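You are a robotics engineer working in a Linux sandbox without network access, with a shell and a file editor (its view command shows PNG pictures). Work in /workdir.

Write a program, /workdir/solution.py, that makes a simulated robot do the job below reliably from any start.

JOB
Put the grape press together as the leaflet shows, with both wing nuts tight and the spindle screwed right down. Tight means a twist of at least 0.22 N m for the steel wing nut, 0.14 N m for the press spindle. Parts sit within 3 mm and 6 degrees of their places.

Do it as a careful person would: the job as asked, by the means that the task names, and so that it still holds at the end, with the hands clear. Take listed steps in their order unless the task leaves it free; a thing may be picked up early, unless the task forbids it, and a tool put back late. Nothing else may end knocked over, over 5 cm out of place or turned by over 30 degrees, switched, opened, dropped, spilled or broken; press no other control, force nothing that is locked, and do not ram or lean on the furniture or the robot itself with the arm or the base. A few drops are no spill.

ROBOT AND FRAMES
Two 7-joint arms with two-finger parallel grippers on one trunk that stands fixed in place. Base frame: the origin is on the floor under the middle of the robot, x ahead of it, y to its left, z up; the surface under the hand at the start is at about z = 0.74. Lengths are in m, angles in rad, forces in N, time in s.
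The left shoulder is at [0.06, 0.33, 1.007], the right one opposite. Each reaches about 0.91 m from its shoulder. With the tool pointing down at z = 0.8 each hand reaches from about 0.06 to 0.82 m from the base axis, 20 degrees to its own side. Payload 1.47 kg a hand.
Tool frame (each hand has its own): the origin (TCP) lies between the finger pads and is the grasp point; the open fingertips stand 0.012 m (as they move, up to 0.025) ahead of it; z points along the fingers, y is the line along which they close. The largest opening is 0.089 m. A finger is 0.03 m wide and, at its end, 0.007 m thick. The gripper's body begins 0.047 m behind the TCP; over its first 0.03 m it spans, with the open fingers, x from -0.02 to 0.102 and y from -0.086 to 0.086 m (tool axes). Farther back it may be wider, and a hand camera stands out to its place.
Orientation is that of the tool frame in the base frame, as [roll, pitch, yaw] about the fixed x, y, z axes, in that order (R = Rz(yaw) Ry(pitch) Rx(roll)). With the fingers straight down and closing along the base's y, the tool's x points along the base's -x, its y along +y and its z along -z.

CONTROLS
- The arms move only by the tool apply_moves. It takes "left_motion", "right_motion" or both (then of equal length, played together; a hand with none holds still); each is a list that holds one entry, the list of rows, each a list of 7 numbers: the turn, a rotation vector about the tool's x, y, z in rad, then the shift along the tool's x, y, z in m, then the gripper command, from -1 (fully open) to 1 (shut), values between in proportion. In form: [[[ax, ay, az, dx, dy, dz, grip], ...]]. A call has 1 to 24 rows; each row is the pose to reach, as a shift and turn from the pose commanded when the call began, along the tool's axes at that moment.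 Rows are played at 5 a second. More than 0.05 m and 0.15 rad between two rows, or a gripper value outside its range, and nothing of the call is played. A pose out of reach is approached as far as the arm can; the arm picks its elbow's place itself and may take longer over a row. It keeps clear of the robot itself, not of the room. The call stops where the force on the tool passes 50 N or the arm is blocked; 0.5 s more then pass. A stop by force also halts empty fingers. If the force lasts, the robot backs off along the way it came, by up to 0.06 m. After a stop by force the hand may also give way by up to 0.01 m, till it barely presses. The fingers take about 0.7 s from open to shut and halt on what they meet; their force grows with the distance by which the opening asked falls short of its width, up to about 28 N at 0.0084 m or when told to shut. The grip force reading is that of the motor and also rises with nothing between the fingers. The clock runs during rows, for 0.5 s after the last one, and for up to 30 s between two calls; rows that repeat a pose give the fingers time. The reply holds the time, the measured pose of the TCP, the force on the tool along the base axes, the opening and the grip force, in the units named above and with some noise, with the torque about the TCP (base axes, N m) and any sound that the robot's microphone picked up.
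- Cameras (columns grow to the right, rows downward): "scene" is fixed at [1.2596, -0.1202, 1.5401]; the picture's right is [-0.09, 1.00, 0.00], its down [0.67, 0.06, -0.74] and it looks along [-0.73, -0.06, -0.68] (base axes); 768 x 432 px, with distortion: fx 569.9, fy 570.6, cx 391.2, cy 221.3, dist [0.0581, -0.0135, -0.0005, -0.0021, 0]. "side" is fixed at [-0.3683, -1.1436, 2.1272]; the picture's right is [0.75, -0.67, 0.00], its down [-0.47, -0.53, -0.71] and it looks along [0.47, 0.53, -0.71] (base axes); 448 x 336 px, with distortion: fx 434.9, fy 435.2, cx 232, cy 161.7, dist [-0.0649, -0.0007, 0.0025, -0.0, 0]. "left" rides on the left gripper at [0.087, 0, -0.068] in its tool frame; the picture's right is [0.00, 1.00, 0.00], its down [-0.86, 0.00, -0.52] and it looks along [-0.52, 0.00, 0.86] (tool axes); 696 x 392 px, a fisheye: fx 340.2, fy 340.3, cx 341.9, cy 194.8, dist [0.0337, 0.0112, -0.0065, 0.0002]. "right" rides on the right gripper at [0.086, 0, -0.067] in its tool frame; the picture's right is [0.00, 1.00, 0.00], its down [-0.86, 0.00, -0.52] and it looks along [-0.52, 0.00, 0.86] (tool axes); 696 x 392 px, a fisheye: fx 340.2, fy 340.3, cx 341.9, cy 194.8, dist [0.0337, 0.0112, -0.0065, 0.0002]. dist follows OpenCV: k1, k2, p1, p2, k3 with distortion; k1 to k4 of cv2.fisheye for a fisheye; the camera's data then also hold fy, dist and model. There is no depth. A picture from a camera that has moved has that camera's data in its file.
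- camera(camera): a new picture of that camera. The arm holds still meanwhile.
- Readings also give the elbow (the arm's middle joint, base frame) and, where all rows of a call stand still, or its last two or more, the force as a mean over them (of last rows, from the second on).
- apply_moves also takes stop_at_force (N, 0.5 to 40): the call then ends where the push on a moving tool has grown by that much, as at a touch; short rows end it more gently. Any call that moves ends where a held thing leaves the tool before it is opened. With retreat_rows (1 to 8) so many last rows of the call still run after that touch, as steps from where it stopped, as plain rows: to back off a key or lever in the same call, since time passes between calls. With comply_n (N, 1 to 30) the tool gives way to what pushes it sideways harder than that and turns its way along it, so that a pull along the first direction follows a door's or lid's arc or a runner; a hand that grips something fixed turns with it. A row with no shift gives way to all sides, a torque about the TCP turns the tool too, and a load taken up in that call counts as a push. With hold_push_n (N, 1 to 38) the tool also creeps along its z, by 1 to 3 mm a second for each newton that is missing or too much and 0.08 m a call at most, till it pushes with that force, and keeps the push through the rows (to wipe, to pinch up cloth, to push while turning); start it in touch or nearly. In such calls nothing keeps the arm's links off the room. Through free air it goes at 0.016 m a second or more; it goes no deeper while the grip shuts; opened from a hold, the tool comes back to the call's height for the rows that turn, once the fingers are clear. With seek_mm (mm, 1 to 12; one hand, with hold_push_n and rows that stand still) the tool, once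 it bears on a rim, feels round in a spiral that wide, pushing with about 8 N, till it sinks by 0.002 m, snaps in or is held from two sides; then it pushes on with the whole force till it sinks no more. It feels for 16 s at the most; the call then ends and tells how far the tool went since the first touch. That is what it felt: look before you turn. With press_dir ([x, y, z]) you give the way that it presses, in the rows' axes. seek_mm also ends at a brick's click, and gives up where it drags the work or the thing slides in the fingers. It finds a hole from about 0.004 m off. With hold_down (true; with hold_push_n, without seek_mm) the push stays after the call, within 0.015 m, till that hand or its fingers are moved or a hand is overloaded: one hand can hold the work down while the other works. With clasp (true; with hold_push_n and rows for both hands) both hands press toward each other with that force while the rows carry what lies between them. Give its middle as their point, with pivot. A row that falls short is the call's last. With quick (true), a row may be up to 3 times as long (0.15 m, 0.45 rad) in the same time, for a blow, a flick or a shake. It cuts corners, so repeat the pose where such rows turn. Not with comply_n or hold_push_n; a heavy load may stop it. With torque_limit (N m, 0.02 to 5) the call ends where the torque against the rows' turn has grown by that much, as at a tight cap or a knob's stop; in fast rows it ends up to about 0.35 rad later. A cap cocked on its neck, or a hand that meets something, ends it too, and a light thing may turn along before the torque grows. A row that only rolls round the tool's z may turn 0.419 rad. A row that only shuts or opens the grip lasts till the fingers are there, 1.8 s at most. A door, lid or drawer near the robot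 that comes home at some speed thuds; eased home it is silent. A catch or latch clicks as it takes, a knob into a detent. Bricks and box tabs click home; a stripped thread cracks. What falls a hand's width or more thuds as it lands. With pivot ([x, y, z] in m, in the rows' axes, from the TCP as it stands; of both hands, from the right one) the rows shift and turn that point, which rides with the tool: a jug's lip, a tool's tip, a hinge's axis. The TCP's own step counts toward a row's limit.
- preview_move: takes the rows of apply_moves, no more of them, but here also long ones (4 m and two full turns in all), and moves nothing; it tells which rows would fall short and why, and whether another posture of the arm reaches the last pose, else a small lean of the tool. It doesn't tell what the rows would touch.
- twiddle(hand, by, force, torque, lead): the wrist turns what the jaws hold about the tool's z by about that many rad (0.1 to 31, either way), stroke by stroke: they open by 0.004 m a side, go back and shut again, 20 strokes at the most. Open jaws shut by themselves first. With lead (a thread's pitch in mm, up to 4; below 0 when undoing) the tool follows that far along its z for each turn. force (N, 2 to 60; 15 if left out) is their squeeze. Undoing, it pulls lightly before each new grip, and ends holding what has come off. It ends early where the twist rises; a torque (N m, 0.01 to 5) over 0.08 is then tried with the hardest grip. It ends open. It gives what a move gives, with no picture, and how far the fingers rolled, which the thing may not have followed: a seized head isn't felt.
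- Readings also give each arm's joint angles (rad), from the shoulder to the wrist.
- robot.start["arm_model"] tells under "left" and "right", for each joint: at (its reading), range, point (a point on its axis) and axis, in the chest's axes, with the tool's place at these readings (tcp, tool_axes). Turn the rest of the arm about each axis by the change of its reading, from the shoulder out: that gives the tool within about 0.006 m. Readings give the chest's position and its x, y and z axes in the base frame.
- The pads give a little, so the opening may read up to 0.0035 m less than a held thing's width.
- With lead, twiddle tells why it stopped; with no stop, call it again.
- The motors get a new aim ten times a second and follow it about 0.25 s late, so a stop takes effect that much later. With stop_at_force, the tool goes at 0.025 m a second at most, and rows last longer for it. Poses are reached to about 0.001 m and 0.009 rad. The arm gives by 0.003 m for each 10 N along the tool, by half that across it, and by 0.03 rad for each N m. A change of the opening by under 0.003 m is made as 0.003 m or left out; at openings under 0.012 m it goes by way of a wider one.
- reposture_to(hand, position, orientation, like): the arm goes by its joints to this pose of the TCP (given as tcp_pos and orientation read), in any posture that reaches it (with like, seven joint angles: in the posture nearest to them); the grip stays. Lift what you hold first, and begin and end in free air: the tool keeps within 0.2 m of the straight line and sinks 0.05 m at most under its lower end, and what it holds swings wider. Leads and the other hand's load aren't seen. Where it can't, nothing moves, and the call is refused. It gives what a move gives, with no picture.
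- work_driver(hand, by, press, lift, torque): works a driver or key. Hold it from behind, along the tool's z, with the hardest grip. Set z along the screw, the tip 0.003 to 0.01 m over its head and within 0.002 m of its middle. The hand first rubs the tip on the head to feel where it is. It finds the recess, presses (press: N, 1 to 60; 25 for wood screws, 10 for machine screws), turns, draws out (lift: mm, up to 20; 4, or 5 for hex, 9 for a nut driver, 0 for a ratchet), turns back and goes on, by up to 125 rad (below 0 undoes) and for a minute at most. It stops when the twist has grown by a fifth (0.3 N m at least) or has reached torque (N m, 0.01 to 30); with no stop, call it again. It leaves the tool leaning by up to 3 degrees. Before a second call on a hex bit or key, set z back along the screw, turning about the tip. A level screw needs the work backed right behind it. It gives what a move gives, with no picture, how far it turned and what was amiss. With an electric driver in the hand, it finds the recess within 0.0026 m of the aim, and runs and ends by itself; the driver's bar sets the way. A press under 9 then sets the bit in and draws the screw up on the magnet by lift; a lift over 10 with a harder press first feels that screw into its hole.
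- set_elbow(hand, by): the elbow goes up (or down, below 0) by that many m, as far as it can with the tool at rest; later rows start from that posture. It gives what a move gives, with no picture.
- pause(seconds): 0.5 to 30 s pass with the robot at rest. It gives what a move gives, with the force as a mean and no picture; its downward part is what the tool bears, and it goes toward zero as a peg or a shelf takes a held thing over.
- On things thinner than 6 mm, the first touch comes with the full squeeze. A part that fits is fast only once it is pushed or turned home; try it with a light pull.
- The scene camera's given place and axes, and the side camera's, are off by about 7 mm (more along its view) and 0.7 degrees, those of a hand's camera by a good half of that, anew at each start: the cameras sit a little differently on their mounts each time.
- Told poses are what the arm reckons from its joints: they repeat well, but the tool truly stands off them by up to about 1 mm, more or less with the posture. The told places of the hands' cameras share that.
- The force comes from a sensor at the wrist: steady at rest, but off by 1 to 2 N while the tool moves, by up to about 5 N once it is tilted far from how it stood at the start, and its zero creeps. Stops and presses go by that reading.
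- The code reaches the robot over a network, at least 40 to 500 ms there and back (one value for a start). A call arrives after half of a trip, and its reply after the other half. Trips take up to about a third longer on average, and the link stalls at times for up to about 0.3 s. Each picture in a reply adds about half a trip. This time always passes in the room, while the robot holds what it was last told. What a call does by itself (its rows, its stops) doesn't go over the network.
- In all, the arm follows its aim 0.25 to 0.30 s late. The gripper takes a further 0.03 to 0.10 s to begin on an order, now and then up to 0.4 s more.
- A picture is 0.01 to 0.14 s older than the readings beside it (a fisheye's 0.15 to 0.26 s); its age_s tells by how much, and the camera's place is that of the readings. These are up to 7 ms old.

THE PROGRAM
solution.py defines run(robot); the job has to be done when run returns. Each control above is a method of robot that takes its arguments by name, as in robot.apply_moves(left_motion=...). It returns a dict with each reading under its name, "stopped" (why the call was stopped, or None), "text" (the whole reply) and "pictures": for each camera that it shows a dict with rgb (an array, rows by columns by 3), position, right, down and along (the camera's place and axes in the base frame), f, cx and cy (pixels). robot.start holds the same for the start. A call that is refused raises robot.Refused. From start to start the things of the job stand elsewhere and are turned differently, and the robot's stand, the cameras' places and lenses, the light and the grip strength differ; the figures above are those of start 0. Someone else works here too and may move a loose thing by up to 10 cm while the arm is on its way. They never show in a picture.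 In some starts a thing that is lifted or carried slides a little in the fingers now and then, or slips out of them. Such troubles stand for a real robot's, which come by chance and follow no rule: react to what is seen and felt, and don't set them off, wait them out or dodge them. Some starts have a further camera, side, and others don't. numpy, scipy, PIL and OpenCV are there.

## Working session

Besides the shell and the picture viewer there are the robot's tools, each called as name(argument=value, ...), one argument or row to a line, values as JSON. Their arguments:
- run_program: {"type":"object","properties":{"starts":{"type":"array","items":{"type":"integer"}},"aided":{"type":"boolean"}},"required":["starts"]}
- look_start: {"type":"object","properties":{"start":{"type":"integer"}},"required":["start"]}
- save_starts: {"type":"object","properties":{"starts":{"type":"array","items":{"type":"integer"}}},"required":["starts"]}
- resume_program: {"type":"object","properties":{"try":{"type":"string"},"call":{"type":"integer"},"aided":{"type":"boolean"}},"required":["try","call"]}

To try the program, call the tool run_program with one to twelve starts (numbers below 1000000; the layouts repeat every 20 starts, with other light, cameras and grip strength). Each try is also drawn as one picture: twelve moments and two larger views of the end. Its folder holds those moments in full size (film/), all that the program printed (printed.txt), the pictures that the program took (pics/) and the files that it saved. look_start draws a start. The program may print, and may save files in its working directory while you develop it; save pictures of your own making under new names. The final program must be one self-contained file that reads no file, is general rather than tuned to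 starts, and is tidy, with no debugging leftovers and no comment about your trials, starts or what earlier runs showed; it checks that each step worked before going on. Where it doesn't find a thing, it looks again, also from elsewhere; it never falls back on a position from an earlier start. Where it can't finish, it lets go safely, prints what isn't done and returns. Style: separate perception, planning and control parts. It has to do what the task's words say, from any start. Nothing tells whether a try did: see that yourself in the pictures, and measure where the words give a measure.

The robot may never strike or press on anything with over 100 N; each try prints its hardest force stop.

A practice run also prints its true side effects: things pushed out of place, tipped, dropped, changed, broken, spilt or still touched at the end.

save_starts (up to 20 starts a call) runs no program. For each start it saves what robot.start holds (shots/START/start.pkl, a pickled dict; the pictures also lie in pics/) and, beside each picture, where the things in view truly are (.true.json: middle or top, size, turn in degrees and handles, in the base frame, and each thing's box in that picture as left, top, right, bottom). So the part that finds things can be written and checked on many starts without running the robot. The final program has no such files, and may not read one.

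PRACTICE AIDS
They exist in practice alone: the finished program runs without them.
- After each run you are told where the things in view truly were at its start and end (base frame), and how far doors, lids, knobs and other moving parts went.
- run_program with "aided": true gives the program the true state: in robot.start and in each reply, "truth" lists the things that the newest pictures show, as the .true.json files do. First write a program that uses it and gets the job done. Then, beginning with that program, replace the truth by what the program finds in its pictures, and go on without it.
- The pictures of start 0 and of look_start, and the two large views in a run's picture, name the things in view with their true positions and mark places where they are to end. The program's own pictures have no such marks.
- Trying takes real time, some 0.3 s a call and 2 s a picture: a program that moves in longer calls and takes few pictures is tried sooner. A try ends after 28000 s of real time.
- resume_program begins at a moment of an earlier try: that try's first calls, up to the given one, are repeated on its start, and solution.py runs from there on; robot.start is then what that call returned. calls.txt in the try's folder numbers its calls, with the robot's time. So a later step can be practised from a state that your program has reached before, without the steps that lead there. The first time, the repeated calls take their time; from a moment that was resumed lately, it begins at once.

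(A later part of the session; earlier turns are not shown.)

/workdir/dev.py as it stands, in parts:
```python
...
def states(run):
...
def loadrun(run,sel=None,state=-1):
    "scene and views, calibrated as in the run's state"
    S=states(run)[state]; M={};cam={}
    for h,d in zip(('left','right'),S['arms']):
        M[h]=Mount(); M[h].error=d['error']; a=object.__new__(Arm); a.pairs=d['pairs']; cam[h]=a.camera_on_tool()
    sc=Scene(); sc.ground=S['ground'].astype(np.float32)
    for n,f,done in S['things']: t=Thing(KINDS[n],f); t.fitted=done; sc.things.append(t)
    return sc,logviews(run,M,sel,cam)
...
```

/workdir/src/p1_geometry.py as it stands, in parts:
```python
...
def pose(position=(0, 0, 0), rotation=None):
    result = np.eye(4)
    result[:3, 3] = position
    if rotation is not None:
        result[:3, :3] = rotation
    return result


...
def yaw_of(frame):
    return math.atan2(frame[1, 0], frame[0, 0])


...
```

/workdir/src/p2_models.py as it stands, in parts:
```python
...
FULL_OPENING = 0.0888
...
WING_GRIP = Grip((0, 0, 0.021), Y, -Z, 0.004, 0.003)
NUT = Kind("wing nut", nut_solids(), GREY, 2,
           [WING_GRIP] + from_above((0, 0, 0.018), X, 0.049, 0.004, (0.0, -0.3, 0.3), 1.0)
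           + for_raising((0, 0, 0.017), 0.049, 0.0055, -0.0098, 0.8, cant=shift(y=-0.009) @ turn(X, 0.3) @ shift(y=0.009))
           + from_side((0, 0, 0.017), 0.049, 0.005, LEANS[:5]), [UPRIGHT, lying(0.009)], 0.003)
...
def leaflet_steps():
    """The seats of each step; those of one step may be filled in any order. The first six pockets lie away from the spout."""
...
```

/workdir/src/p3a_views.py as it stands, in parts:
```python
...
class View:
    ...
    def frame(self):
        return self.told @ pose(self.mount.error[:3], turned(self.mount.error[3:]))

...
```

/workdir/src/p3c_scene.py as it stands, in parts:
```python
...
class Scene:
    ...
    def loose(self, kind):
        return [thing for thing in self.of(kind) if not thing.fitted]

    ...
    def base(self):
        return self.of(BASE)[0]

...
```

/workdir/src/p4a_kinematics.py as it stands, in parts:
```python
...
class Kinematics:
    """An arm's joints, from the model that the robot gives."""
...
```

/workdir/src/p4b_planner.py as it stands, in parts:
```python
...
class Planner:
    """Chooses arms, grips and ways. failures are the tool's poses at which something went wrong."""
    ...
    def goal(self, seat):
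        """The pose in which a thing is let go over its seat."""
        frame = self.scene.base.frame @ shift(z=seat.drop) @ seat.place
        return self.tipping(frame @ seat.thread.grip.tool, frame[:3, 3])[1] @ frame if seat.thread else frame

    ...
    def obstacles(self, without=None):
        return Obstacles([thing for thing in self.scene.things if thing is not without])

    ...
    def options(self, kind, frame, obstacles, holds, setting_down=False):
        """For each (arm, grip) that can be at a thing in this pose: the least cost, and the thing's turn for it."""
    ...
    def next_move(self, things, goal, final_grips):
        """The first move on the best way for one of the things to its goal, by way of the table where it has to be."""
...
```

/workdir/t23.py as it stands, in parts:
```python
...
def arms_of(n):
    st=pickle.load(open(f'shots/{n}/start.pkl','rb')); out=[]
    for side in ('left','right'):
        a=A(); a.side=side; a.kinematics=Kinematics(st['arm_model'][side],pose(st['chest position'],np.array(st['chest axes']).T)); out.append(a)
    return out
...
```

```bash
cd /workdir && cat src/p5b_handling.py src/p6_job.py
```

```text
# ======================================================================================================================
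# Control: looking, taking, carrying, setting down and screwing
# ======================================================================================================================

TOUCH = 5.0                 # the force at which a guarded move stops
CLEAR = 0.028               # how far the hand rises to come clear of a grip
STROKE_END = 1.25           # the last joint's angle at which a screwing stroke ends


class Hands:
    """Both arms, one at work at a time. Its load is not in the scene, and has its pose in the tool's frame."""

    def __init__(self, arms, scene):
        self.arms, self.scene, self.planner = arms, scene, Planner(arms, scene)
        self.arm, self.load, self.grip = arms[0], None, None

    @staticmethod
    def parking(arm):
        return facing((0.4, math.copysign(0.55, arm.kinematics.shoulder[1]), 1.08), math.pi)

    def make_ready(self):
        for arm in self.arms:
            arm.reposture(self.parking(arm))

    def park(self):
        self.withdraw()
        self.arm.asked_opening = FULL_OPENING
        self.travel(self.parking(self.arm))

    def use(self, arm):
        if arm is not self.arm:
            self.park()
        self.arm = arm

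    def over(self, tool, rise):
        return self.arm.kinematics.drawn_in(shift(z=rise) @ tool)

    def move(self, poses, **options):
        """Runs the tool through the poses, and notices a load that slips out. Tells whether it got to the end."""
        through = self.arm.play(poses, **options)
        if self.load and ("left the tool" in (self.arm.stopped or "") or self.arm.opening < 0.4 * self.grip.width):
            raise Trouble("the %s slipped out of the fingers" % self.unload().kind.name)
        return through

    def travel(self, goal):
        if not self.move(self.planner.way(self.arm, goal, self.load) + [goal] * 2):
            raise Trouble("the %s arm did not get through" % self.arm.side)

    def withdraw(self):
        """Takes the empty hand up from wherever a move has left it."""
        arm = self.arm
        if arm.asked_opening == 0:
            arm.set_opening(max(arm.opening + 2 * GAP, 0.02))
        if arm.tool[2, 3] < TABLE + 0.25:
            arm.play(between(arm.aim, self.over(arm.aim, CLEAR)), stop_at_force=3 * TOUCH)

    def look(self):
        view = self.arm.look()
        view.screens += placed(self.load.kind.solids, view.tool @ self.load.frame) if self.load else []
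        return view

    def look_at(self, target, distance, heading, floor):
        self.travel(self.planner.viewpoint(self.arm, target, distance, heading, floor, self.load))
        return self.look()

    def look_around(self, target, arm=None):
        """Three views of a point from close by."""
        self.use(arm or self.arms[int(np.argmax(self.planner.slack(target)))])
        if not self.load:
            self.arm.asked_opening = FULL_OPENING
        ahead = self.arm.kinematics.bearing(target) + math.pi
        return [self.look_at(target, 0.24, ahead + swing, 0.12) for swing in (-2.1, 0, 2.1)]

    def sweep(self, offset):
        """Views of the whole table, from over the tallest thing on it."""
        views = []
        for arm, rows in zip(self.arms, ((0.42, 0.2, -0.02), (-0.54, -0.32, -0.1))):
            self.use(arm)
            arm.asked_opening, swing = FULL_OPENING, math.copysign(math.pi / 2, arm.kinematics.shoulder[1])
            for index, (heading, x) in enumerate(((math.pi + swing, 0.56), (math.pi, 0.62), (math.pi - swing, 0.56))):
                views += [self.look_at(np.array([x, y, TABLE]) + offset, 0.39, heading, 0.28) for y in rows[::(-1) ** index]]
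        return views

    def come_down(self, tool, slow):
        """Goes straight down to the pose, slowly for the last stretch. Gives how far above it a touch stopped the hand."""
        top = max(self.arm.aim[2, 3] - tool[2, 3] - 0.01, slow)
        rises = np.r_[np.arange(top, slow + 0.002, -0.01), np.linspace(slow, 0, 1 + math.ceil(slow / 0.0025)), 0]
        poses = [self.arm.aim] + [self.over(tool, rise) if rise > CLEAR else shift(z=rise) @ tool for rise in rises]
        self.move([step for start, end in zip(poses, poses[1:]) for step in between(start, end)], stop_at_force=TOUCH)
        return self.arm.tool[2, 3] - tool[2, 3]

    def pinch(self, tool, grip, name):
        """Comes down to a grip and shuts the fingers on it."""
        arm = self.arm
        gap = self.come_down(tool, 0.012)
        if gap < 0.003:
            if arm.stopped:
                self.move([shift(z=0.0015) @ arm.aim])
            arm.set_opening(0.0)
        note("    pinch gap %.4f width %.4f" % (gap, arm.opening), arm.force)
        if gap >= 0.003 or abs(arm.opening - grip.width) > min(0.003, 0.6 * grip.width):
            self.planner.failures.append(tool)
            raise Trouble("the fingers did not get hold of the " + name)

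    def take(self, move):
        """Looks at the thing from over it, grips it and lifts it clear."""
        thing, grip = move.thing, move.grip
        self.use(move.arm)
        self.arm.asked_opening = grip.opening
        self.travel(self.over(thing.frame @ move.turn @ grip.tool, HOVER))
        rating, frame = find_closely(self.scene, self.look(), thing)
        note("  take", thing.kind.name, self.arm.side, "grip", grip in thing.kind.grips and thing.kind.grips.index(grip), "cost %.1f rating %.2f" % (move.cost, rating), "moved", 1000 * (frame - thing.frame)[:3, 3], "t", self.arm.reply["time"], "j3 %.1f" % self.arm.joints[2], "call", self.arm.robot.n)
        if rating < FAINT:
            self.planner.failures.append(thing.frame @ move.turn @ grip.tool)
            raise Trouble("the %s is not where it was" % thing.kind.name)
        thing.frame = frame
        self.pinch(frame @ move.turn @ grip.tool, grip, thing.kind.name)
        self.scene.things.remove(thing)
        self.load, self.grip, thing.frame = thing, grip, inverse(grip.tool)
        self.move([self.over(self.arm.aim, CLEAR)])

    def unload(self):
        thing, self.load = self.load, None
        thing.frame = self.arm.tool @ thing.frame
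        self.scene.things.append(thing)
        return thing

    def let_go(self):
        """Opens the fingers and draws them back: along themselves, where they come from the side."""
        arm = self.arm
        self.unload()
        arm.set_opening(self.grip.opening)
        away = [arm.aim @ shift(z=-0.04)] if arm.aim[2, 2] > -0.77 else [self.over(arm.aim, rise) for rise in (CLEAR / 2, HOVER)]
        self.move(away + away[-1:])

    def hold_over(self, goal, rise):
        """Carries the load over a pose, and sees how it sits in the fingers. Gives the view."""
        self.travel(self.over(goal @ inverse(self.load.frame), rise))
        view = self.arm.look()
        support, frame = find_in_hand(view, self.load.kind, self.load.frame)
        note("    in hand %.2f" % support, 1000 * (frame - inverse(self.grip.tool))[:3, 3], rotation_vector(frame @ self.grip.tool))
        if support > 0.4:
            self.load.frame = frame
        view.screens += placed(self.load.kind.solids, view.tool @ self.load.frame)
        return view

    def set_down(self, goal):
        """Puts the load on the table."""
        canted = goal @ self.grip.cant if goal[2, 2] > 0.9 else goal
        self.hold_over(canted, 0.03)
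        gap = self.come_down(shift(z=-0.0015) @ canted @ inverse(self.load.frame), 0.008)
        note("    set down gap %.4f" % gap, self.arm.force)
        thing = self.load
        self.let_go()
        thing.frame = goal

    def insert(self, goal, seat):
        """Puts the load into its seat, feeling for the opening where it catches."""
        arm, base = self.arm, self.scene.base
        place = inverse(base.frame) @ goal
        for _ in range(3):
            view = self.hold_over(base.frame @ place, seat.rise)
            frame, support = self.scene.refine([base], [view], (0.002, 0.002, 0.0003, 0, 0, 0.005), (3, 2, 1.5, 1))[0]
            note("    base %.2f" % support, 1000 * (frame - base.frame)[:3, 3])
            if support < 0.5 or apart(frame, base.frame) > 0.003:
                follow_carriers(self.scene, self.look_around(base.middle, arm), base.middle, [base])
                continue
            self.scene.move(base, shift(z=TABLE - frame[2, 3]) @ frame)
            tool = shift(z=-0.001) @ frame @ place @ inverse(self.load.frame)
            gap, seated = self.come_down(tool, seat.mouth + 0.004), max(seat.mouth / 2, 0.004)
            note("    lowered gap %.4f" % gap, arm.force)
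            if seated < gap < seat.mouth + 0.005:
                self.move([arm.aim] * 2, hold_push_n=TOUCH, seek_mm=2, press_dir=(-arm.aim[2, :3]).tolist())
                arm.aim = arm.tool
                gap = self.come_down(shift(z=tool[2, 3] - arm.tool[2, 3]) @ arm.tool, min(arm.tool[2, 3] - tool[2, 3], seat.mouth))
                note("    sought gap %.4f" % gap, arm.force)
            if gap <= seated:
                return self.let_go()
            self.move([self.over(arm.aim, 0.01)])
        raise Trouble("the %s does not go into its place" % self.load.kind.name)

    def shove(self, shove):
        """Slides a thing along the table with shut fingers."""
        self.use(shove.arm)
        self.arm.asked_opening = 0.0
        self.travel(self.over(shove.start, HOVER))
        self.planner.failures.append(shove.start)
        gap = self.come_down(shove.start, 0.012)
        note("  shove", shove.thing.kind.name, shove.way, "gap %.4f" % gap)
        if gap < 0.004:
            rise = shift(z=gap + 0.001 if self.arm.stopped else 0)
            self.move(between(self.arm.aim, rise @ shove.start) + between(rise @ shove.start, rise @ shove.end, 0.005), stop_at_force=2 * TOUCH)
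            shove.thing.frame = pose(shove.way) @ shove.thing.frame
        self.move([self.over(pose(-0.006 * unit(shove.way)) @ self.arm.aim, rise) for rise in (0.002, CLEAR)])

    def screw(self, thing, seat, tool):
        """Turns a thing down its thread, half a turn at a time, till it is tight. Tells whether it got tight."""
        arm, thread = self.arm, seat.thread
        height = (inverse(self.scene.base.frame @ seat.place) @ thing.frame)[2, 3]
        for stroke in range(8 + math.ceil(2 * max(height, 0) / thread.pitch)):
            self.move([tool] * 2) if stroke else self.come_down(tool, 0.012)
            force, torque = arm.force, arm.torque
            arm.set_opening(0.0)
            if abs(arm.opening - thread.grip.width) > 0.003:
                raise Trouble("the fingers did not get hold of the " + thing.kind.name)
            angle = max(STROKE_END - arm.joints[6], 0.5)
            rows = math.ceil(angle / (0.4 if height > 2 * thread.pitch else 0.14))
            sink = thread.pitch * angle / (2 * math.pi)
            pressed = tool @ shift(z=sink + 0.0003)
            through = self.move([pressed @ turn(Z, angle * row / rows) for row in range(rows + 1)], torque_limit=0.1)
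            note("    stroke %d h %.4f w %.4f" % (stroke, height, arm.opening), arm.force - force, arm.torque - torque, "j7 %.2f" % arm.joints[6], through)
            if not through and self.tighten(thread.twist, torque):
                arm.set_opening(thread.opening)
                return True
            rolled = wrap(rotation_vector(inverse(tool) @ arm.aim)[2] - angle / 2) + angle / 2
            sink = min(thread.pitch * rolled / (2 * math.pi), max(height, 0))
            side = np.clip(0.00007 * (arm.force - force) * (1, 1, 0), -0.001, 0.001) if through and angle > 2 else np.zeros(3)
            back = math.pi if arm.joints[6] - math.pi > -2.2 else 0.0
            tool, height = pose(side - Z * sink) @ tool @ turn(Z, rolled - back), height - sink
            arm.set_opening(thread.opening)
            self.move(arm.aim @ turn(Z, -back * row / 8) for row in range(1, 9))
            arm.asked_opening = thread.grip.opening
        return False

    def tighten(self, twist, zero):
        """Turns on in small steps till the twist is reached, or the wrist has to wind back. Tells which."""
        arm, felt = self.arm, 0.0
        while felt < twist and arm.joints[6] < STROKE_END + 0.9:
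            if not self.move([arm.aim @ turn(Z, np.clip((twist - felt) / 1.5, 0.03, 0.12))] * 3):
                raise Trouble("the wrist does not turn on")
            felt = float((zero - arm.torque) @ arm.aim[:3, 2])
            note("      twist %.2f j7 %.2f w %.4f" % (felt, arm.joints[6], arm.opening))
        return felt >= twist


# ======================================================================================================================
# The job
# ======================================================================================================================

ATTEMPTS = 14               # moves and recoveries that one part may take


class Job:
    """Finds the parts and fits them, step by step."""

    def __init__(self, robot):
        self.scene, self.steps, self.refused = Scene(), leaflet_steps(), robot.Refused
        self.hands = Hands([Arm(robot, side) for side in ("left", "right")], self.scene)
        self.planner = self.hands.planner
        self.thing = None

    def survey(self):
        """Finds all things, looking again from elsewhere for those that do not show, and sets the cameras' mounts."""
        scene, hands, views, missing = self.scene, self.hands, [], INVENTORY
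        hands.make_ready()
        for offset in (np.zeros(3), np.array([0.1, 0.1, 0]), np.array([-0.1, -0.1, 0])):
            views += hands.sweep(offset)
            if scene.of(BASE) or find_base(scene, views):
                missing = take_stock(scene, views, missing)
            if not missing:
                break
        if not scene.of(BASE):
            raise Trouble("the base is not to be seen")
        for arm in hands.arms[::-1]:
            views += hands.look_around(scene.base.frame[:3, 3] + Z * POCKET_MOUTH, arm)
        calibrate(scene, views)
        note("base", scene.base.frame[:3, 3], "%.4f" % yaw_of(scene.base.frame), [arm.mount.error for arm in hands.arms], "t", hands.arm.reply["time"])

    def assemble(self):
        for step in self.steps:
            while not all(seat.done for seat in step):
                self.fill(self.planner.hardest([seat for seat in step if not seat.done]))

    def fill(self, seat):
        """Works on a seat till its part sits there, and is tight if it has a thread."""
        troubled = False
        for _ in range(ATTEMPTS):
            try:
                if troubled:
                    troubled = self.recover(seat)
                elif seat.thing:
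                    self.screw(seat)
                else:
                    self.advance(seat)
            except (Trouble, self.refused) as trouble:
                note("TROUBLE", trouble, "call", self.hands.arm.robot.n)
                print("Trouble:", trouble)
                troubled = True
            if not troubled: snapshot(self)
            if seat.done:
                return
        raise Trouble("the %s could not be fitted" % seat.kind.name)

    def advance(self, seat):
        """Makes the next move that brings a part to the seat."""
        hands, things = self.hands, self.scene.loose(seat.kind)
        if not things:
            self.thing = None
            return self.search(seat.kind)
        move = self.planner.next_move(things, self.planner.goal(seat), seat.grips)
        doubtful = [thing for thing in ([move.thing] if move else things) if not thing.seen_close and (seat.thread or not move)]
        if doubtful:
            self.thing = doubtful[0]
            return self.locate(seat)
        if not move:
            shove = self.planner.shove(things)
            if not shove:
                raise Trouble("no grip reaches the " + seat.kind.name)
            self.thing = shove.thing
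            hands.shove(shove)
            return self.locate(seat)
        self.thing = move.thing
        hands.take(move)
        if not move.final:
            return hands.set_down(move.goal)
        hands.insert(move.goal, seat)
        if not self.see_seated(seat, [hands.look()], LIKELY):
            raise Trouble("the %s is not seen in its place" % seat.kind.name)

    def see_seated(self, seat, views, enough):
        """Enters the part as fitted if the views show it in the seat, or on its thread. Tells whether they do."""
        thing, base = self.thing, self.scene.base.frame
        higher = seat.thread.travel + 0.003 if seat.thread else 0.0
        finder = Finder(self.scene.without(thing), views)
        rating, frame = finder.on_axis(seat.kind, base @ seat.place, -0.002, seat.drop + seat.mouth + 0.005, bool(seat.thread))
        note("    seated? %.2f" % rating, 1000 * (inverse(base @ seat.place) @ frame)[:3, 3], rotation_vector(inverse(base @ seat.place) @ frame))
        thing.fitted = rating > enough and seat.holds(inverse(base) @ frame, higher)
        seat.thing = thing if thing.fitted else None
        if thing.fitted:
            offset = inverse(base @ seat.place) @ frame
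            thing.frame = base @ seat.place @ (shift(z=offset[2, 3]) @ turn(Z, yaw_of(offset)) if seat.thread else UPRIGHT)
            seat.done = not seat.thread or (seat.tight and seat.holds(inverse(base) @ frame))
        return thing.fitted

    def screw(self, seat):
        """Screws down the part that stands on the seat's thread, and sees that it is down."""
        hands, self.thing, seat.tight = self.hands, seat.thing, False
        for last in (False, True):
            arm, tool = self.planner.winding(seat.thing.frame, seat.thread.grip)
            if tool is None:
                raise Trouble("no arm reaches the " + seat.kind.name)
            hands.use(arm)
            arm.asked_opening = seat.thread.grip.opening
            if last:
                seat.tight = hands.screw(seat.thing, seat, tool)
                hands.move([hands.over(arm.aim, rise) for rise in (CLEAR, HOVER, HOVER, HOVER)])
            else:
                hands.travel(hands.over(tool, HOVER))
            if not self.see_seated(seat, [hands.look()], LIKELY):
                raise Trouble("the %s is not seen on its thread" % seat.kind.name)

    def recover(self, seat):
        """Frees the hand, and finds the part that it worked on anew."""
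        hands = self.hands
        if hands.load:
            spot = self.planner.parking_spot(hands.arm, hands.load.kind, hands.grip)
            if spot is not None:
                return hands.set_down(spot)
            hands.let_go()
        hands.withdraw()
        if self.thing and self.thing.kind is seat.kind and not (self.thing.fitted and self.thing is not seat.thing):
            self.locate(seat)

    def locate(self, seat):
        """Finds the part at hand from close by; if it is not near where it was, it is lost and will be searched for."""
        scene, thing, place = self.scene, self.thing, self.scene.base.frame @ seat.place
        at_seat = apart(pose(thing.middle), place) < 0.05 + seat.kind.radius
        target = np.r_[thing.middle[:2], place[2, 3] if at_seat else TABLE + 0.02]
        views = self.hands.look_around(target)
        scene.things.remove(thing)
        follow_carriers(scene, views, target, scene.of(BASE) + scene.of(RACK))
        rating, frame = find_near(scene, views, thing)
        note("  located", thing.kind.name, "%.2f" % rating, frame[:3, 3], "up", frame[2, :3], "was", thing.frame[:3, 3], "t", self.hands.arm.reply["time"])
        scene.things.append(thing)
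        thing.frame, thing.fitted, thing.seen_close, seat.thing = frame, False, True, None
        if not (at_seat and self.see_seated(seat, views, max(rating - 0.08, LIKELY))) and rating < LIKELY:
            scene.things.remove(thing)
            self.thing = None

    def search(self, kind):
        """Looks over the whole table for a part that is lost."""
        if take_stock(self.scene, self.hands.sweep(np.zeros(3)), [kind]):
            raise Trouble("the %s is not to be seen" % kind.name)

    def finish(self):
        """Puts down what is held, takes the hands away and tells what is not done."""
        hands = self.hands
        for action in (lambda: self.recover(self.steps[0][0]) if hands.load else None, hands.park):
            try:
                action()
            except (Trouble, self.refused) as trouble:
                print("Trouble:", trouble)
        left = [seat.kind.name for step in self.steps for seat in step if not seat.done]
        print("Not done: " + ", ".join("%d x %s" % (left.count(name), name) for name in dict.fromkeys(left)) if left
              else "The press is put together.")


def run(robot):
    robot = Logged(robot)
    job = Job(robot)
    try:
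        restore(job) if STATE else job.survey()
        snapshot(job)
        job.assemble()
    except (Trouble, robot.Refused) as trouble:
        print("Giving up:", trouble)
    job.finish()
```

```bash
cd /workdir && cat build.py devtail.py dev.py; cat t32.py t28.py jt.py stats.py dry.py
```

```text
"""build.py: final; build.py dev [run:call] [files...]: dev build"""
import glob,sys,pickle,re
s=''.join(open(f).read() for f in sorted(glob.glob('src/p*.py')))
args=sys.argv[1:]
if args:
    args.pop(0); s+=open('devtail.py').read()
    if args and ':' in args[0]:
        run,call=args.pop(0).split(':'); f=open(glob.glob(f'runs/{run}*/states.pkl')[0],'rb'); st=[]
        while True:
            try: st.append(pickle.load(f))
            except EOFError: break
        print('states at',[x['call'] for x in st]); x=st[-1] if call=='' else [x for x in st if x['call']==int(call)][-1]
        print('resume at call',x['call']); s+='STATE = %r\n'%x
    s+='\n'+''.join(open(f).read() for f in args)
else:
    s=s.replace('restore(job) if STATE else job.survey()','job.survey()')
    s=''.join(l for l in s.splitlines(True) if not re.match(r'\s*(note\(|(if not troubled: )?snapshot\(|robot = Logged)',l))
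open('solution.py','w').write(s); print(len(s.splitlines()),'lines')


# ---- dev only ----
import pickle as _pickle, time as _time, base64 as _b64, zlib as _zlib
np.set_printoptions(precision=3, suppress=True, linewidth=160)
STATE = None
_log = open('notes.txt', 'w')
def note(*w): print(*w, file=_log); _log.flush()
class Logged:
    def __init__(s, robot):
        s.r = robot; s.Refused = robot.Refused; s.start = dict(robot.start); s.f = open('log.pkl', 'wb'); s.n = 0; s.t0 = _time.time()
        if STATE:
            s.n = STATE['call']
            for k, v in STATE['start'].items(): s.start.setdefault(k, v)
        s.dump('start', {}, s.start)
    def dump(s, name, kw, rep):
        rep = dict(rep)
        rep['pictures'] = {c: {k: v for k, v in p.items() if k != 'rgb'} for c, p in rep.get('pictures', {}).items()}
        rep['real'] = _time.time() - s.t0; rep['call'] = s.n
        _pickle.dump((name, kw, rep), s.f); s.f.flush()
    def __getattr__(s, name):
        def call(**kw):
            s.n += 1
            try: rep = getattr(s.r, name)(**kw)
            except s.Refused as e:
                s.dump(name, kw, {'refused': str(e)}); note('REFUSED', name, e); raise
            s.dump(name, kw, rep)
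            odd = {k: v for k, v in rep.items() if k not in s.start and not any(w in k for w in ('joints allow', 'mean force', 'stops so far', 'taken', 'truth', 'every row', 'stopped in'))}
            if odd or rep.get('stopped'): note('  [%d] %s %s %s' % (s.n, name, (rep.get('stopped') or '')[:70], odd or ''))
            return rep
        return call
_KINDS = {k.name: k for k in list(globals().values()) if isinstance(k, Kind)}
_states = open('states.pkl', 'wb')
def _plain(x):
    if isinstance(x, np.ndarray): return ('nd', x.tolist())
    if isinstance(x, (list, tuple)): return [_plain(v) for v in x]
    if isinstance(x, dict): return {k: _plain(v) for k, v in x.items()}
    return x.item() if isinstance(x, np.generic) else x
def _unplain(x):
    if isinstance(x, tuple): return np.array(x[1])
    if isinstance(x, list): return [_unplain(v) for v in x]
    if isinstance(x, dict): return {k: _unplain(v) for k, v in x.items()}
    return x
def snapshot(job):
    h = job.hands; r = h.arms[0].robot; T = h.scene.things
    _pickle.dump(_plain(dict(call=r.n, start={k: v for k, v in r.start.items() if k != 'pictures' and k != 'truth'}, ground=h.scene.ground,
        things=[(t.kind.name, t.frame, t.fitted) for t in T], close=[t.seen_close for t in T], busy=h.arm.side, failures=h.planner.failures,
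        seats=[[T.index(s.thing) if s.thing in T else -1, s.tight, s.done] for st in job.steps for s in st],
        arms=[dict(error=a.mount.error, pairs=a.pairs, bias=a.bias, asked=a.asked_opening, aim=a.aim) for a in h.arms])), _states); _states.flush()
def restore(job):
    h = job.hands; S = _unplain(STATE); h.scene.things = []; h.scene.ground = S['ground'].astype(np.float32); h.planner.failures = S['failures']
    for (n, f, done), c in zip(S['things'], S['close']): t = Thing(_KINDS[n], f); t.fitted = done; t.seen_close = c; h.scene.things.append(t)
    for s, (i, s.tight, s.done) in zip([s for st in job.steps for s in st], S['seats']): s.thing = h.scene.things[i] if i >= 0 else None
    for a, d in zip(h.arms, S['arms']):
        a.mount.error, a.pairs, a.bias, a.asked_opening, a.aim = d['error'], d['pairs'], d['bias'], d['asked'], d['aim']; a.tool = pose(a.bias) @ a.reading
        if a.side == S['busy']: h.arm = a
    for a in h.arms:
        if np.linalg.norm((a.aim - a.tool)[:3, 3]) > 0.004: print('DIVERGED', a.side, (a.aim - a.tool)[:3, 3]); a.aim = a.tool
"""dev helpers: loads the src parts into this namespace"""
import glob, json, pickle, os, sys, time
from PIL import Image, ImageDraw
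for _f in sorted(glob.glob('/workdir/src/p*.py')):
    exec(compile(open(_f).read(), _f, 'exec'))
def note(*w): print(*w)
np.set_printoptions(precision=4, suppress=True, linewidth=160)
def br(a,g=0.7): return (255*(np.asarray(a)/255.)**g).astype(np.uint8)
def sheet(ims,cols,path='v/a.png'):
    ims=[Image.fromarray(i) if isinstance(i,np.ndarray) else i for i in ims]
    w=max(i.width for i in ims);h=max(i.height for i in ims)
    W=Image.new('RGB',(w*cols,h*((len(ims)+cols-1)//cols)))
    for k,i in enumerate(ims): W.paste(i,((k%cols)*w,(k//cols)*h))
    W.save(path)
def picture(path):
    path=path.replace('.png','').replace('.json','')
    d=json.load(open(path+'.json')); d['rgb']=np.array(Image.open(path+'.png').convert('RGB')); return d
def draw(view,bodies,k=3,size=None,g=0.7,pad=12,dots=True):
    uv=[view.project(carry(b.seen_frame(view),b.outline(view)[0])) for b in bodies]
    allp=np.concatenate(uv)
    if len(allp)==0: allp=np.array([[0,0],[695,391]])
    lo=(allp.min(0)-pad).astype(int); hi=(allp.max(0)+pad).astype(int)
    if size:
        c=(lo+hi)/2; h=int(max(hi-lo)/2); lo=(c-h).astype(int); hi=lo+2*h; k=size/(2*h)
    im=Image.fromarray(br(view.rgb,g)).crop((*lo,*hi)); im=im.resize((int(round(im.width*k)),int(round(im.height*k))),Image.BICUBIC); d=ImageDraw.Draw(im)
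    if dots:
      for i,p in enumerate(uv):
        for u,v in (p-lo+0.5)*k: d.rectangle((u-0.5,v-0.5,u+0.5,v+0.5),fill=[(0,255,0),(0,255,255),(255,255,0),(255,0,255)][i%4])
    return im
def energy(solids,frames_views,step=0.0015):
    "sum of edge contrast on the model's outline"
    tot=0;n=0
    for frame,v in frames_views:
        b=Body(solids,frame,np.ones(6),step=step); P,T=b.outline(v)
        if not len(P): continue
        P=carry(frame,P);T=T@frame[:3,:3].T
        a=v.project(P); nn=unit(v.project(P+1e-4*T)-a)[:,::-1]*(1,-1)
        ch=(v.read(v.tone,(a+nn*0.7)[None])-v.read(v.tone,(a-nn*0.7)[None]))[0]
        m=ch.mean(-1); c=np.sqrt(m**2+3*np.sum((ch-m[:,None])**2,-1))
        tot+=np.sum(c/(c+0.3)); n+=len(c)
    return tot/max(n,1)
def tune(make,dims,frames_views,span=0.002,rounds=2,keys=None):
    "coordinate search of dimensions"
    dims=dict(dims)
    for r in range(rounds):
        for k in keys or dims:
            xs=dims[k]+np.linspace(-span,span,9)/(1+2*r)
            e=np.array([energy(make(**{**dims,k:x}),frames_views) for x in xs]); i=int(e.argmax())
            x=xs[i]
            if 0<i<8: x+=(xs[1]-xs[0])*0.5*(e[i-1]-e[i+1])/(e[i-1]-2*e[i]+e[i+1])
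            dims[k]=round(float(x),5)
    return dims
def readlog(run):
    out=[]; f=open(f'{run}/log.pkl','rb')
    while True:
        try: out.append(pickle.load(f))
        except EOFError: break
    files=sorted(glob.glob(f'{run}/pics/*.png'),key=lambda p:int(os.path.basename(p).split('_')[0]))
    by={}
    for p in files: by.setdefault(p.split('_')[-1][:-4],[]).append(p)
    for name,kw,rep in out:
        for c,p in rep.get('pictures',{}).items(): p['file']=by[c].pop(0) if by.get(c) else None
    return out
def logviews(run,mounts=None,sel=None):
    "list of (call index, side, View)"
    mounts=mounts or {'left':Mount(),'right':Mount()}; out=[]; last=None
    for i,(name,kw,rep) in enumerate(readlog(run)):
        if 'left_tcp_pos' in rep: last=rep
        for c,p in rep.get('pictures',{}).items():
            if c in mounts and (sel is None or i in sel):
                p=dict(p); p['rgb']=np.array(Image.open(p['file']).convert('RGB'))
                tool=pose(last[c+'_tcp_pos'],Rotation.from_euler('xyz',last[c+'_orientation']).as_matrix())
                v=View(p,mounts[c],tool,placed(finger_screens(last[c+'_width']),tool)); v.opening=last[c+'_width']; v.call=i; v.side=c; out.append(v)
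    return out
def logviews(run,mounts=None,sel=None,cam=None):
    "Views of a run; view.tool from the camera's place"
    mounts=mounts or {'left':Mount(),'right':Mount()}; out=[]; last=None
    L=readlog(run)
    files=sorted(glob.glob(f'{run}/pics/*.png'),key=lambda p:int(os.path.basename(p).split('_')[0]))
    for c in ('left','right'):
        ps=[r['pictures'][c] for n,k,r in L if c in r.get('pictures',{})]; fs=[f for f in files if f.endswith(c+'.png')]
        for p,f in zip(ps[::-1],fs[::-1]): p['file']=f
    for i,(name,kw,rep) in enumerate(L):
        if 'left_tcp_pos' in rep: last=rep
        for c,p in rep.get('pictures',{}).items():
            call=rep.get('call',i)
            if c in mounts and (sel is None or call in sel) and p.get('file'):
                p=dict(p); p['rgb']=np.array(Image.open(p['file']).convert('RGB'))
                tool=pose(last[c+'_tcp_pos'],Rotation.from_euler('xyz',last[c+'_orientation']).as_matrix())
                v=View(p,mounts[c],tool,[]); v.reading=tool
                if cam: v.tool=v.told@inverse(cam[c])
                v.screens=placed(finger_screens(last[c+'_width']),v.tool); v.opening=last[c+'_width']; v.call=call; v.side=c; out.append(v)
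    return out
def states(run):
    f=open(f'{run}/states.pkl','rb'); st=[]
    def un(x):
        if isinstance(x,tuple): return np.array(x[1])
        if isinstance(x,list): return [un(v) for v in x]
        if isinstance(x,dict): return {k:un(v) for k,v in x.items()}
        return x
    while True:
        try: st.append(un(pickle.load(f)))
        except EOFError: return st
KINDS={k.name:k for k in list(globals().values()) if isinstance(k,Kind)}
def loadrun(run,sel=None,state=-1):
    "scene and views, calibrated as in the run's state"
    S=states(run)[state]; M={};cam={}
    for h,d in zip(('left','right'),S['arms']):
        M[h]=Mount(); M[h].error=d['error']; a=object.__new__(Arm); a.pairs=d['pairs']; cam[h]=a.camera_on_tool()
    sc=Scene(); sc.ground=S['ground'].astype(np.float32)
    for n,f,done in S['things']: t=Thing(KINDS[n],f); t.fitted=done; sc.things.append(t)
    return sc,logviews(run,M,sel,cam)
def truth(n):
    T={}
    for f in glob.glob(f'/workdir/shots/{n%20}/pics/*.true.json'):
        for t in json.load(open(f))['things']: T[(t['name'],tuple(t['centre']))]=t
    return list(T.values())
def survey(n,run='022'):
    "views by side, tool poses as the program would have them"
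    M={'left':Mount(),'right':Mount()}; S=states(f'runs/{run}_start{n}')[0]; cam={}
    for h,d in zip(('left','right'),S['arms']):
        a=object.__new__(Arm); a.pairs=d['pairs']; cam[h]=a.camera_on_tool()
    V=[v for v in logviews(f'runs/{run}_start{n}',M,None,cam) if 0<v.call<=S['call']]
    return M,V
def calsurvey(n):
    M,V=survey(n); f,e=pickle.load(open(f'/workdir/v/cal{n}.pkl','rb'))
    for h in M: M[h].error=e[h]
    return f,M,V
def overlay(view,things,k=1,g=0.7):
    im=Image.fromarray(br(view.rgb,g)); im=im.resize((int(im.width*k),int(im.height*k)),Image.BICUBIC); d=ImageDraw.Draw(im)
    for i,t in enumerate(things):
        p=view.project(visible_edges(placed(t.kind.solids,t.frame),view.eye,0.004,view.screens)[0])
        for u,v in (p[view.inside(p)]+0.5)*k: d.point((u,v),fill=[(0,255,0),(0,255,255),(255,255,0),(255,0,255)][i%4])
    return im
def loadscene(n):
    sc=Scene(); sc.things=[Thing(KINDS[k],f) for k,f in pickle.load(open(f'/workdir/v/scene{n}.pkl','rb'))]; return sc
def closeup(V,kind,frame,count=3,size=200,dots=True,screens=()):
    pts=carry(frame,kind.core); vs=sorted([v for v in V if v.inside(v.project(pts),10).all() and not any(s.hides(pts,v.eye).any() for s in v.screens)],key=lambda v:np.linalg.norm(v.eye-pts.mean(0)))[:count]
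    return [draw(v,[Body(kind.solids,frame,np.ones(6),screens=screens)],size=size,dots=dots) for v in vs]+[Image.new('RGB',(size,size))]*(count-len(vs))
from dev import *
def at(run,call):
    "scene as of the last state before the call, and the view of that call"
    st=states(run); k=max(i for i,s in enumerate(st) if s['call']<call); sc,V=loadrun(run,range(call,call+3),k); return sc,V[0]
def camcalls(run,a,b): return [r['call'] for n,k,r in readlog(run) if n=='camera' and a<=r['call']<=b]
if __name__=='__main__':
  ims=[]
  for n,c in ((1,235),(1,247),(1,260),(0,238),(2,323),(3,282)):
    run=f'runs/024_start{n}'; sc,v=at(run,camcalls(run,c+1,c+9)[0]); ims.append(overlay(v,[sc.base],1))
  sheet(ims,2)
  ims=[]
  for n,c in ((0,431),(0,448),(2,323),(3,421),(3,282),(2,302)):
    run=f'runs/024_start{n}'; sc,v=at(run,c); t=min(sc.loose(NUT),key=lambda t:apart(t.frame,v.tool)); r,f=find_closely(sc,v,t)
    ims+=[draw(v,[Body(NUT.solids,f,RESTING)],size=300,dots=d,pad=25) for d in (0,1)]
  sheet(ims,4,'v/b.png')
from dev import *
run=sys.argv[1]; sel=list(map(int,sys.argv[3:])); sc,V=loadrun(run,sel,int(sys.argv[2]))
sheet([overlay(v,sc.things,1) for v in V],2)
from dev import *
L=readlog(sys.argv[1]); side=sys.argv[2]; last=None
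for n,k,r in L:
    if side+'_joint angles' in r and int(sys.argv[3])<=r['call']<=int(sys.argv[4]):
        j=np.array(r[side+'_joint angles'])
        if last is None or abs(j[2]-last[2])>float(sys.argv[5]): print(r['call'],n[:6],j.round(2),np.array(r[side+'_tcp_pos']).round(2),np.array(r[side+'_elbow']).round(2)); last=j
"""compact per-part summary of notes"""
import sys,re,glob
for d in sys.argv[1:]:
    print('==',d); line=''
    for l in open(d+'/notes.txt'):
        w=l.replace('[',' ').replace(']',' ').split()
        if not w or w[0] in('stock','carrier') or w[0].isdigit(): continue
        f=lambda xs:','.join('%.1f'%float(x) for x in xs)
        if w[0]=='take':
            if line: print(line)
            i=w.index('grip'); m=w.index('moved'); line='%s %s g%s r%s mv%s c%s'%(w[1][:5],w[i-1][0],w[i+1],w[i+5],f(w[m+1:m+3]),w[-1])
            if w[1] in('wing','spindle'): break
        elif w[0]=='pinch': line+=' w%.1f'%(1000*float(w[4]))
        elif w[:2]==['in','hand']: line+=' ih%s(%s,%s,%.2f)'%(w[2],f(w[3:4]),f(w[5:6]),float(w[7]))
        elif w[0]=='base' and line: line+=' b%s(%s)'%(w[1],f(w[2:5]))
        elif w[0] in('lowered','sought'): line+=' %s%.1f'%(w[0][0],1000*float(w[2]))
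        elif w[0]=='seated?': line+=' S%s(%s)'%(w[1],f(w[2:5]))
        elif w[0] in('TROUBLE','located'): line+=' '+l.strip()[:60]
"""dry run of the dev build with mocked perception"""
import sys,os,pickle,numpy as np,time
sys.path.insert(0,'/workdir'); os.makedirs('/tmp/dry%s'%sys.argv[1],exist_ok=True); os.chdir('/tmp/dry%s'%sys.argv[1])
import solution as S, fake
n=int(sys.argv[1]); job=None
class F(fake.Fake):
    strokes=0
    def apply_moves(s,**kw):
        r=super().apply_moves(**kw); h=[h for h in('left','right') if h+'_motion' in kw][0]; rows=np.array(kw[h+'_motion'][0])
        T=S.pose(r[h+'_tcp_pos'],S.Rotation.from_euler('xyz',r[h+'_orientation']).as_matrix()); k=[a for a in job.hands.arms if a.side==h][0].kinematics
        j=k.solve(T)
        if j is None: print('UNREACHABLE',T[:3,3])
        else: r[h+'_joint angles']=s.st[h+'_joint angles']=j.tolist()
        if rows[-1,6]>.999 and s.want: r[h+'_width']=s.st[h+'_width']=s.want
        if 'torque_limit' in kw:
            s.strokes+=1
            if s.strokes%10==0: r['stopped']='torque'; s.tw=0.1
        elif getattr(s,'tw',0) and rows[-1,6]>.999: s.tw+=.04; r[h+'_ft_torque']=[0,0,s.tw]
        else: s.tw=0
        return r
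f=F(n); f.want=0
def survey(self):
    global job; job=self; self.hands.make_ready()
    for k,fr in pickle.load(open(f'/workdir/v/scene{n}.pkl','rb')):
        k=S._KINDS[k]
        self.scene.things+=[S.Thing(S.RACK,fr)]+[S.Thing(S.STAVE,fr@s) for s in S.SLOTS] if k is S.FULL_RACK else [S.Thing(k,fr)]
    self.scene.note_ground()
    for arm in self.hands.arms[::-1]: self.hands.look_around(self.scene.base.frame[:3,3]+S.Z*.05,arm)
S.Job.survey=survey
S.Finder.__init__=lambda s,*a:None
S.Finder.polish=lambda s,k,fr,*a:(.9,fr)
S.Finder.on_axis=lambda s,k,fr,*a:(.9,fr@S.shift(z=.008 if a[2] and not any(x.tight and not x.done for st in job.steps for x in st) else 0))
S.find_closely=lambda s,v,t:(.9,t.frame)
S.find_in_hand=lambda v,k,h:(.9,h)
S.follow_carriers=lambda *a:None
S.find_near=lambda sc,v,t:(.9,t.frame)
S.Scene.refine=lambda s,T,*a:[(t.frame,.9) for t in T]
p=S.Hands.pinch
def pinch(s,tool,grip,name): f.want=grip.width; p(s,tool,grip,name)
S.Hands.pinch=pinch
q=S.Hands.screw
def screw(s,thing,seat,tool): f.want=seat.thread.grip.width; return q(s,thing,seat,tool)
S.Hands.screw=screw
t=time.time(); S.run(f); print('sim',f.st['time'],'cpu',time.time()-t)
```

```bash
cd /workdir && ls runs | tail -12; ls runs/024_start2 | head -30; ls runs/024_start2 | wc -l; tail -40 runs/024_start2/notes.txt
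```

```text
022_start6
022_start7
022_start8
022_start9
023_start0
023_start1
023_start2
023_start3
024_start0
024_start1
024_start2
024_start3
calls.txt
film
film.png
log.pkl
notes.txt
pics
printed.txt
solution.py
states.pkl
9
    in hand 0.84 [0.154 0.06  1.217] [-0.     0.015  0.024]
    set down gap 0.0013 [-0.8 -0.3  2.9]
  take wing nut right grip 0 cost 0.0 rating 0.39 moved [-0.829  0.441  0.   ] t 827.4 j3 1.9 call 323
    pinch gap -0.0003 width 0.0040 [-0.56  0.28  0.28]
    in hand 0.75 [-0.337 -0.002 -0.611] [ 0.    -0.003 -0.   ]
    base 0.77 [0.127 0.065 0.326]
  [329] apply_moves stopped in row 7 (right hand): the force on the tool changed by as muc 
    lowered gap 0.0081 [-1.7  0.1  0.7]
  [330] apply_moves stopped in row 2 (right hand): it sank and bears again, or is held fro {'the right tool went since the first touch': [-0.0007, -0.0002, -0.0073]}
    sought gap 0.0003 [-0.6  0.5  0. ]
    seated? 0.63 [0.156 0.268 8.297] [0.    0.001 0.001]
    seated? 0.59 [0.075 0.279 8.342] [-0.     0.    -0.004]
    stroke 0 h 0.0083 w 0.0040 [-0.4 -0.1  0. ] [ 0.   -0.03  0.02] j7 1.21 True
    stroke 1 h 0.0081 w 0.0040 [-2.5  0.   0.1] [0.   0.08 0.02] j7 1.15 True
    stroke 2 h 0.0075 w 0.0040 [-0.7  2.7 -0.1] [0.   0.02 0.03] j7 1.15 True
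    stroke 3 h 0.0068 w 0.0040 [-1.3  3.   0.3] [-0.09  0.01  0.05] j7 1.15 True
    stroke 4 h 0.0062 w 0.0040 [-0.5  0.4  0.1] [-0.05  0.08  0.01] j7 1.16 True
    stroke 5 h 0.0056 w 0.0040 [-0.1  0.4 -0.2] [-0.09  0.    0.04] j7 1.15 True
    stroke 6 h 0.0050 w 0.0040 [-1.  -0.2  0.1] [0.01 0.   0.04] j7 1.16 True
    stroke 7 h 0.0043 w 0.0040 [-3.3  0.5  0.4] [0.13 0.09 0.05] j7 1.16 True
    stroke 8 h 0.0037 w 0.0040 [-0.2  0.1  2.3] [ 0.05 -0.05  0.01] j7 1.16 True
    stroke 9 h 0.0031 w 0.0040 [-1.1  3.2  0.2] [-0.09 -0.01  0.05] j7 1.16 True
    stroke 10 h 0.0025 w 0.0040 [0.1 0.6 0.2] [-0.06  0.01  0.01] j7 1.15 True
    stroke 11 h 0.0018 w 0.0040 [0.  0.1 0. ] [-0.03  0.    0.02] j7 1.16 True
  [422] apply_moves stopped in row 15 (right hand): the torque grew by the amount asked; t 
    stroke 12 h 0.0012 w 0.0040 [ 0.6  0.  -0.2] [-0.03  0.04 -0.07] j7 -0.11 False
      twist 0.07 j7 0.00 w 0.0040
      twist 0.12 j7 0.11 w 0.0040
      twist 0.18 j7 0.23 w 0.0040
      twist 0.30 j7 0.32 w 0.0044
      twist 0.29 j7 0.35 w 0.0044
      twist 0.37 j7 0.38 w 0.0044
    seated? 0.66 [ 0.276 -0.091  1.562] [ 0.002 -0.     2.621]
TROUBLE no grip reaches the wing nut call 431
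TROUBLE no grip reaches the wing nut call 432
TROUBLE no grip reaches the wing nut call 432
TROUBLE no grip reaches the wing nut call 432
TROUBLE no grip reaches the wing nut call 432
TROUBLE no grip reaches the wing nut call 432
TROUBLE no grip reaches the wing nut call 432
```

```bash
cd /workdir && cat t23.py | head -40; cat > t33.py <<'EOF'
from dev import *
import types
def arms_from(run):
    S=states(run)[-1]['start']; arms=[]
    for side in ('left','right'):
        a=object.__new__(Arm); a.side=side; a.kinematics=Kinematics(S['arm_model'][side],pose(S['chest position'],np.array(S['chest axes']).T)); a.opening=a.asked_opening=FULL_OPENING; arms.append(a)
    return arms
if __name__=='__main__':
    run='runs/024_start2'; sc,V=loadrun(run,[431]); arms=arms_from(run); P=Planner(arms,sc)
    for t in sc.things:
        if not t.fitted: print(t.kind.name,t.frame[:3,3],yaw_of(t.frame),t.frame[2,:3])
    print(sc.base.frame[:3,3])
    steps=leaflet_steps()
    for seat in steps[6]:
        g=P.goal(seat); print(g[:3,3]); nut=sc.loose(NUT)[0]; ob=P.obstacles(nut)
        print('goal opts',P.options(NUT,g,ob,[(a,WING_GRIP) for a in arms]))
        print(P.next_move([nut],g,seat.grips))
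    print([(h[0].side,NUT.grips.index(h[1]),c[0]) for h,c in P.options(NUT,nut.frame,ob,list(itertools.product(arms,NUT.grips))).items()])
    print(sc.ground)
EOF
python3 t33.py
```

```text
from dev import *
class A: pass
def arms_of(n):
    st=pickle.load(open(f'shots/{n}/start.pkl','rb')); out=[]
    for side in ('left','right'):
        a=A(); a.side=side; a.kinematics=Kinematics(st['arm_model'][side],pose(st['chest position'],np.array(st['chest axes']).T)); out.append(a)
    return out
if __name__=='__main__':
  for n in map(int,sys.argv[1:]):
    sc=loadscene(n); t0=time.time()
    for r in sc.of(FULL_RACK): r.kind=RACK; sc.things+=[Thing(STAVE,r.frame@s) for s in SLOTS]
    sc.note_ground(); arms=arms_of(n); P=Planner(arms,sc); B=sc.base.frame; out=[]
    for step in leaflet_steps():
        step.sort(key=lambda s:max(a.kinematics.slack(facing((B@s.place)[:3,3],0)) for a in arms))
        for seat in step:
            w=''
            for i in range(6):
                m=P.next_move(sc.loose(seat.kind),B@shift(z=seat.drop)@seat.place,seat.grips)
                if m is None:
                    t1=time.time(); sh=P.shove(sc.loose(seat.kind))
                    if sh is None: w+='NONE'; break
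                    w+='shove%s%s(%.0f,%.0fs)>'%(sh.arm.side[0],(100*sh.way[:2]).round(),sh.cost,time.time()-t1); sh.thing.frame=pose(sh.way)@sh.thing.frame; continue
                w+='%s%s'%(m.arm.side[0],seat.kind.grips.index(m.grip) if m.grip in seat.kind.grips else 'S%.1f'%m.grip.cost)+('(%.0f)'%m.cost if m.cost>3.5 else '')+('' if m.final else '>'); m.thing.frame=m.goal
                if m.final: m.thing.fitted=True; m.thing.frame=B@seat.place; break
            out.append(w) if len(w)>2 else 0
        out.append('|')
    print(n,' '.join(out),'%.0fs'%(time.time()-t0),flush=True)
base [ 0.6246 -0.1996  0.74  ] 0.0008631549072001471 [-0.  0.  1.]
rack [ 0.497  -0.4757  0.74  ] 1.6234487810941154 [0. 0. 1.]
rack [0.5178 0.0288 0.74  ] 1.571857567403044 [-0.  0.  1.]
stand [ 0.6493 -0.5515  0.74  ] 0.5514350503950822 [-0. -0.  1.]
leaflet [ 0.788 -0.331  0.74 ] 0.05256737323167286 [-0.  0.  1.]
spindle [ 0.5827 -0.5103  0.7468] 0.5132867432247706 [0.3683 0.9233 0.1091]
wing nut [ 0.4759 -0.3084  0.7537] -1.7678166534466806 [ 0.0175  0.8894 -0.4568]
[ 0.6246 -0.1996  0.74  ]
[ 0.6245 -0.0936  0.904 ]
goal opts {}
None
[ 0.6247 -0.3056  0.904 ]
goal opts {(<dev.Arm object at 0x7fa3effa9f30>, <dev.Grip object at 0x7fa3f01696a0>): (np.float64(0.00014291336943509107), array([[-1., -0.,  0.,  0.],
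       [ 0., -1.,  0.,  0.],
       [ 0.,  0.,  1.,  0.],
       [ 0.,  0.,  0.,  1.]]))}
None
[]
[[[ 0.984  -0.4409]]

 [[ 0.9714 -0.2012]]

 [[ 0.9559 -0.1438]]

 [[ 0.7491  0.0921]]

 [[ 0.7384  0.1038]]

 [[ 0.7353  0.1064]]

 [[ 0.5574  0.2501]]

 [[ 0.5539  0.252 ]]

 [[ 0.5387  0.2566]]

 [[ 0.4962  0.2395]]

 [[ 0.4873  0.2217]]

 [[ 0.486   0.2139]]

 [[ 0.4388 -0.14  ]]

 [[ 0.4386 -0.2411]]

 [[ 0.4456 -0.4358]]

 [[ 0.4476 -0.4717]]

 [[ 0.4489 -0.4957]]

 [[ 0.4516 -0.5436]]

 [[ 0.5435 -0.6199]]

 [[ 0.5473 -0.6212]]

 [[ 0.6225 -0.5993]]

 [[ 0.8168 -0.5398]]

 [[ 0.9703 -0.4816]]]
```

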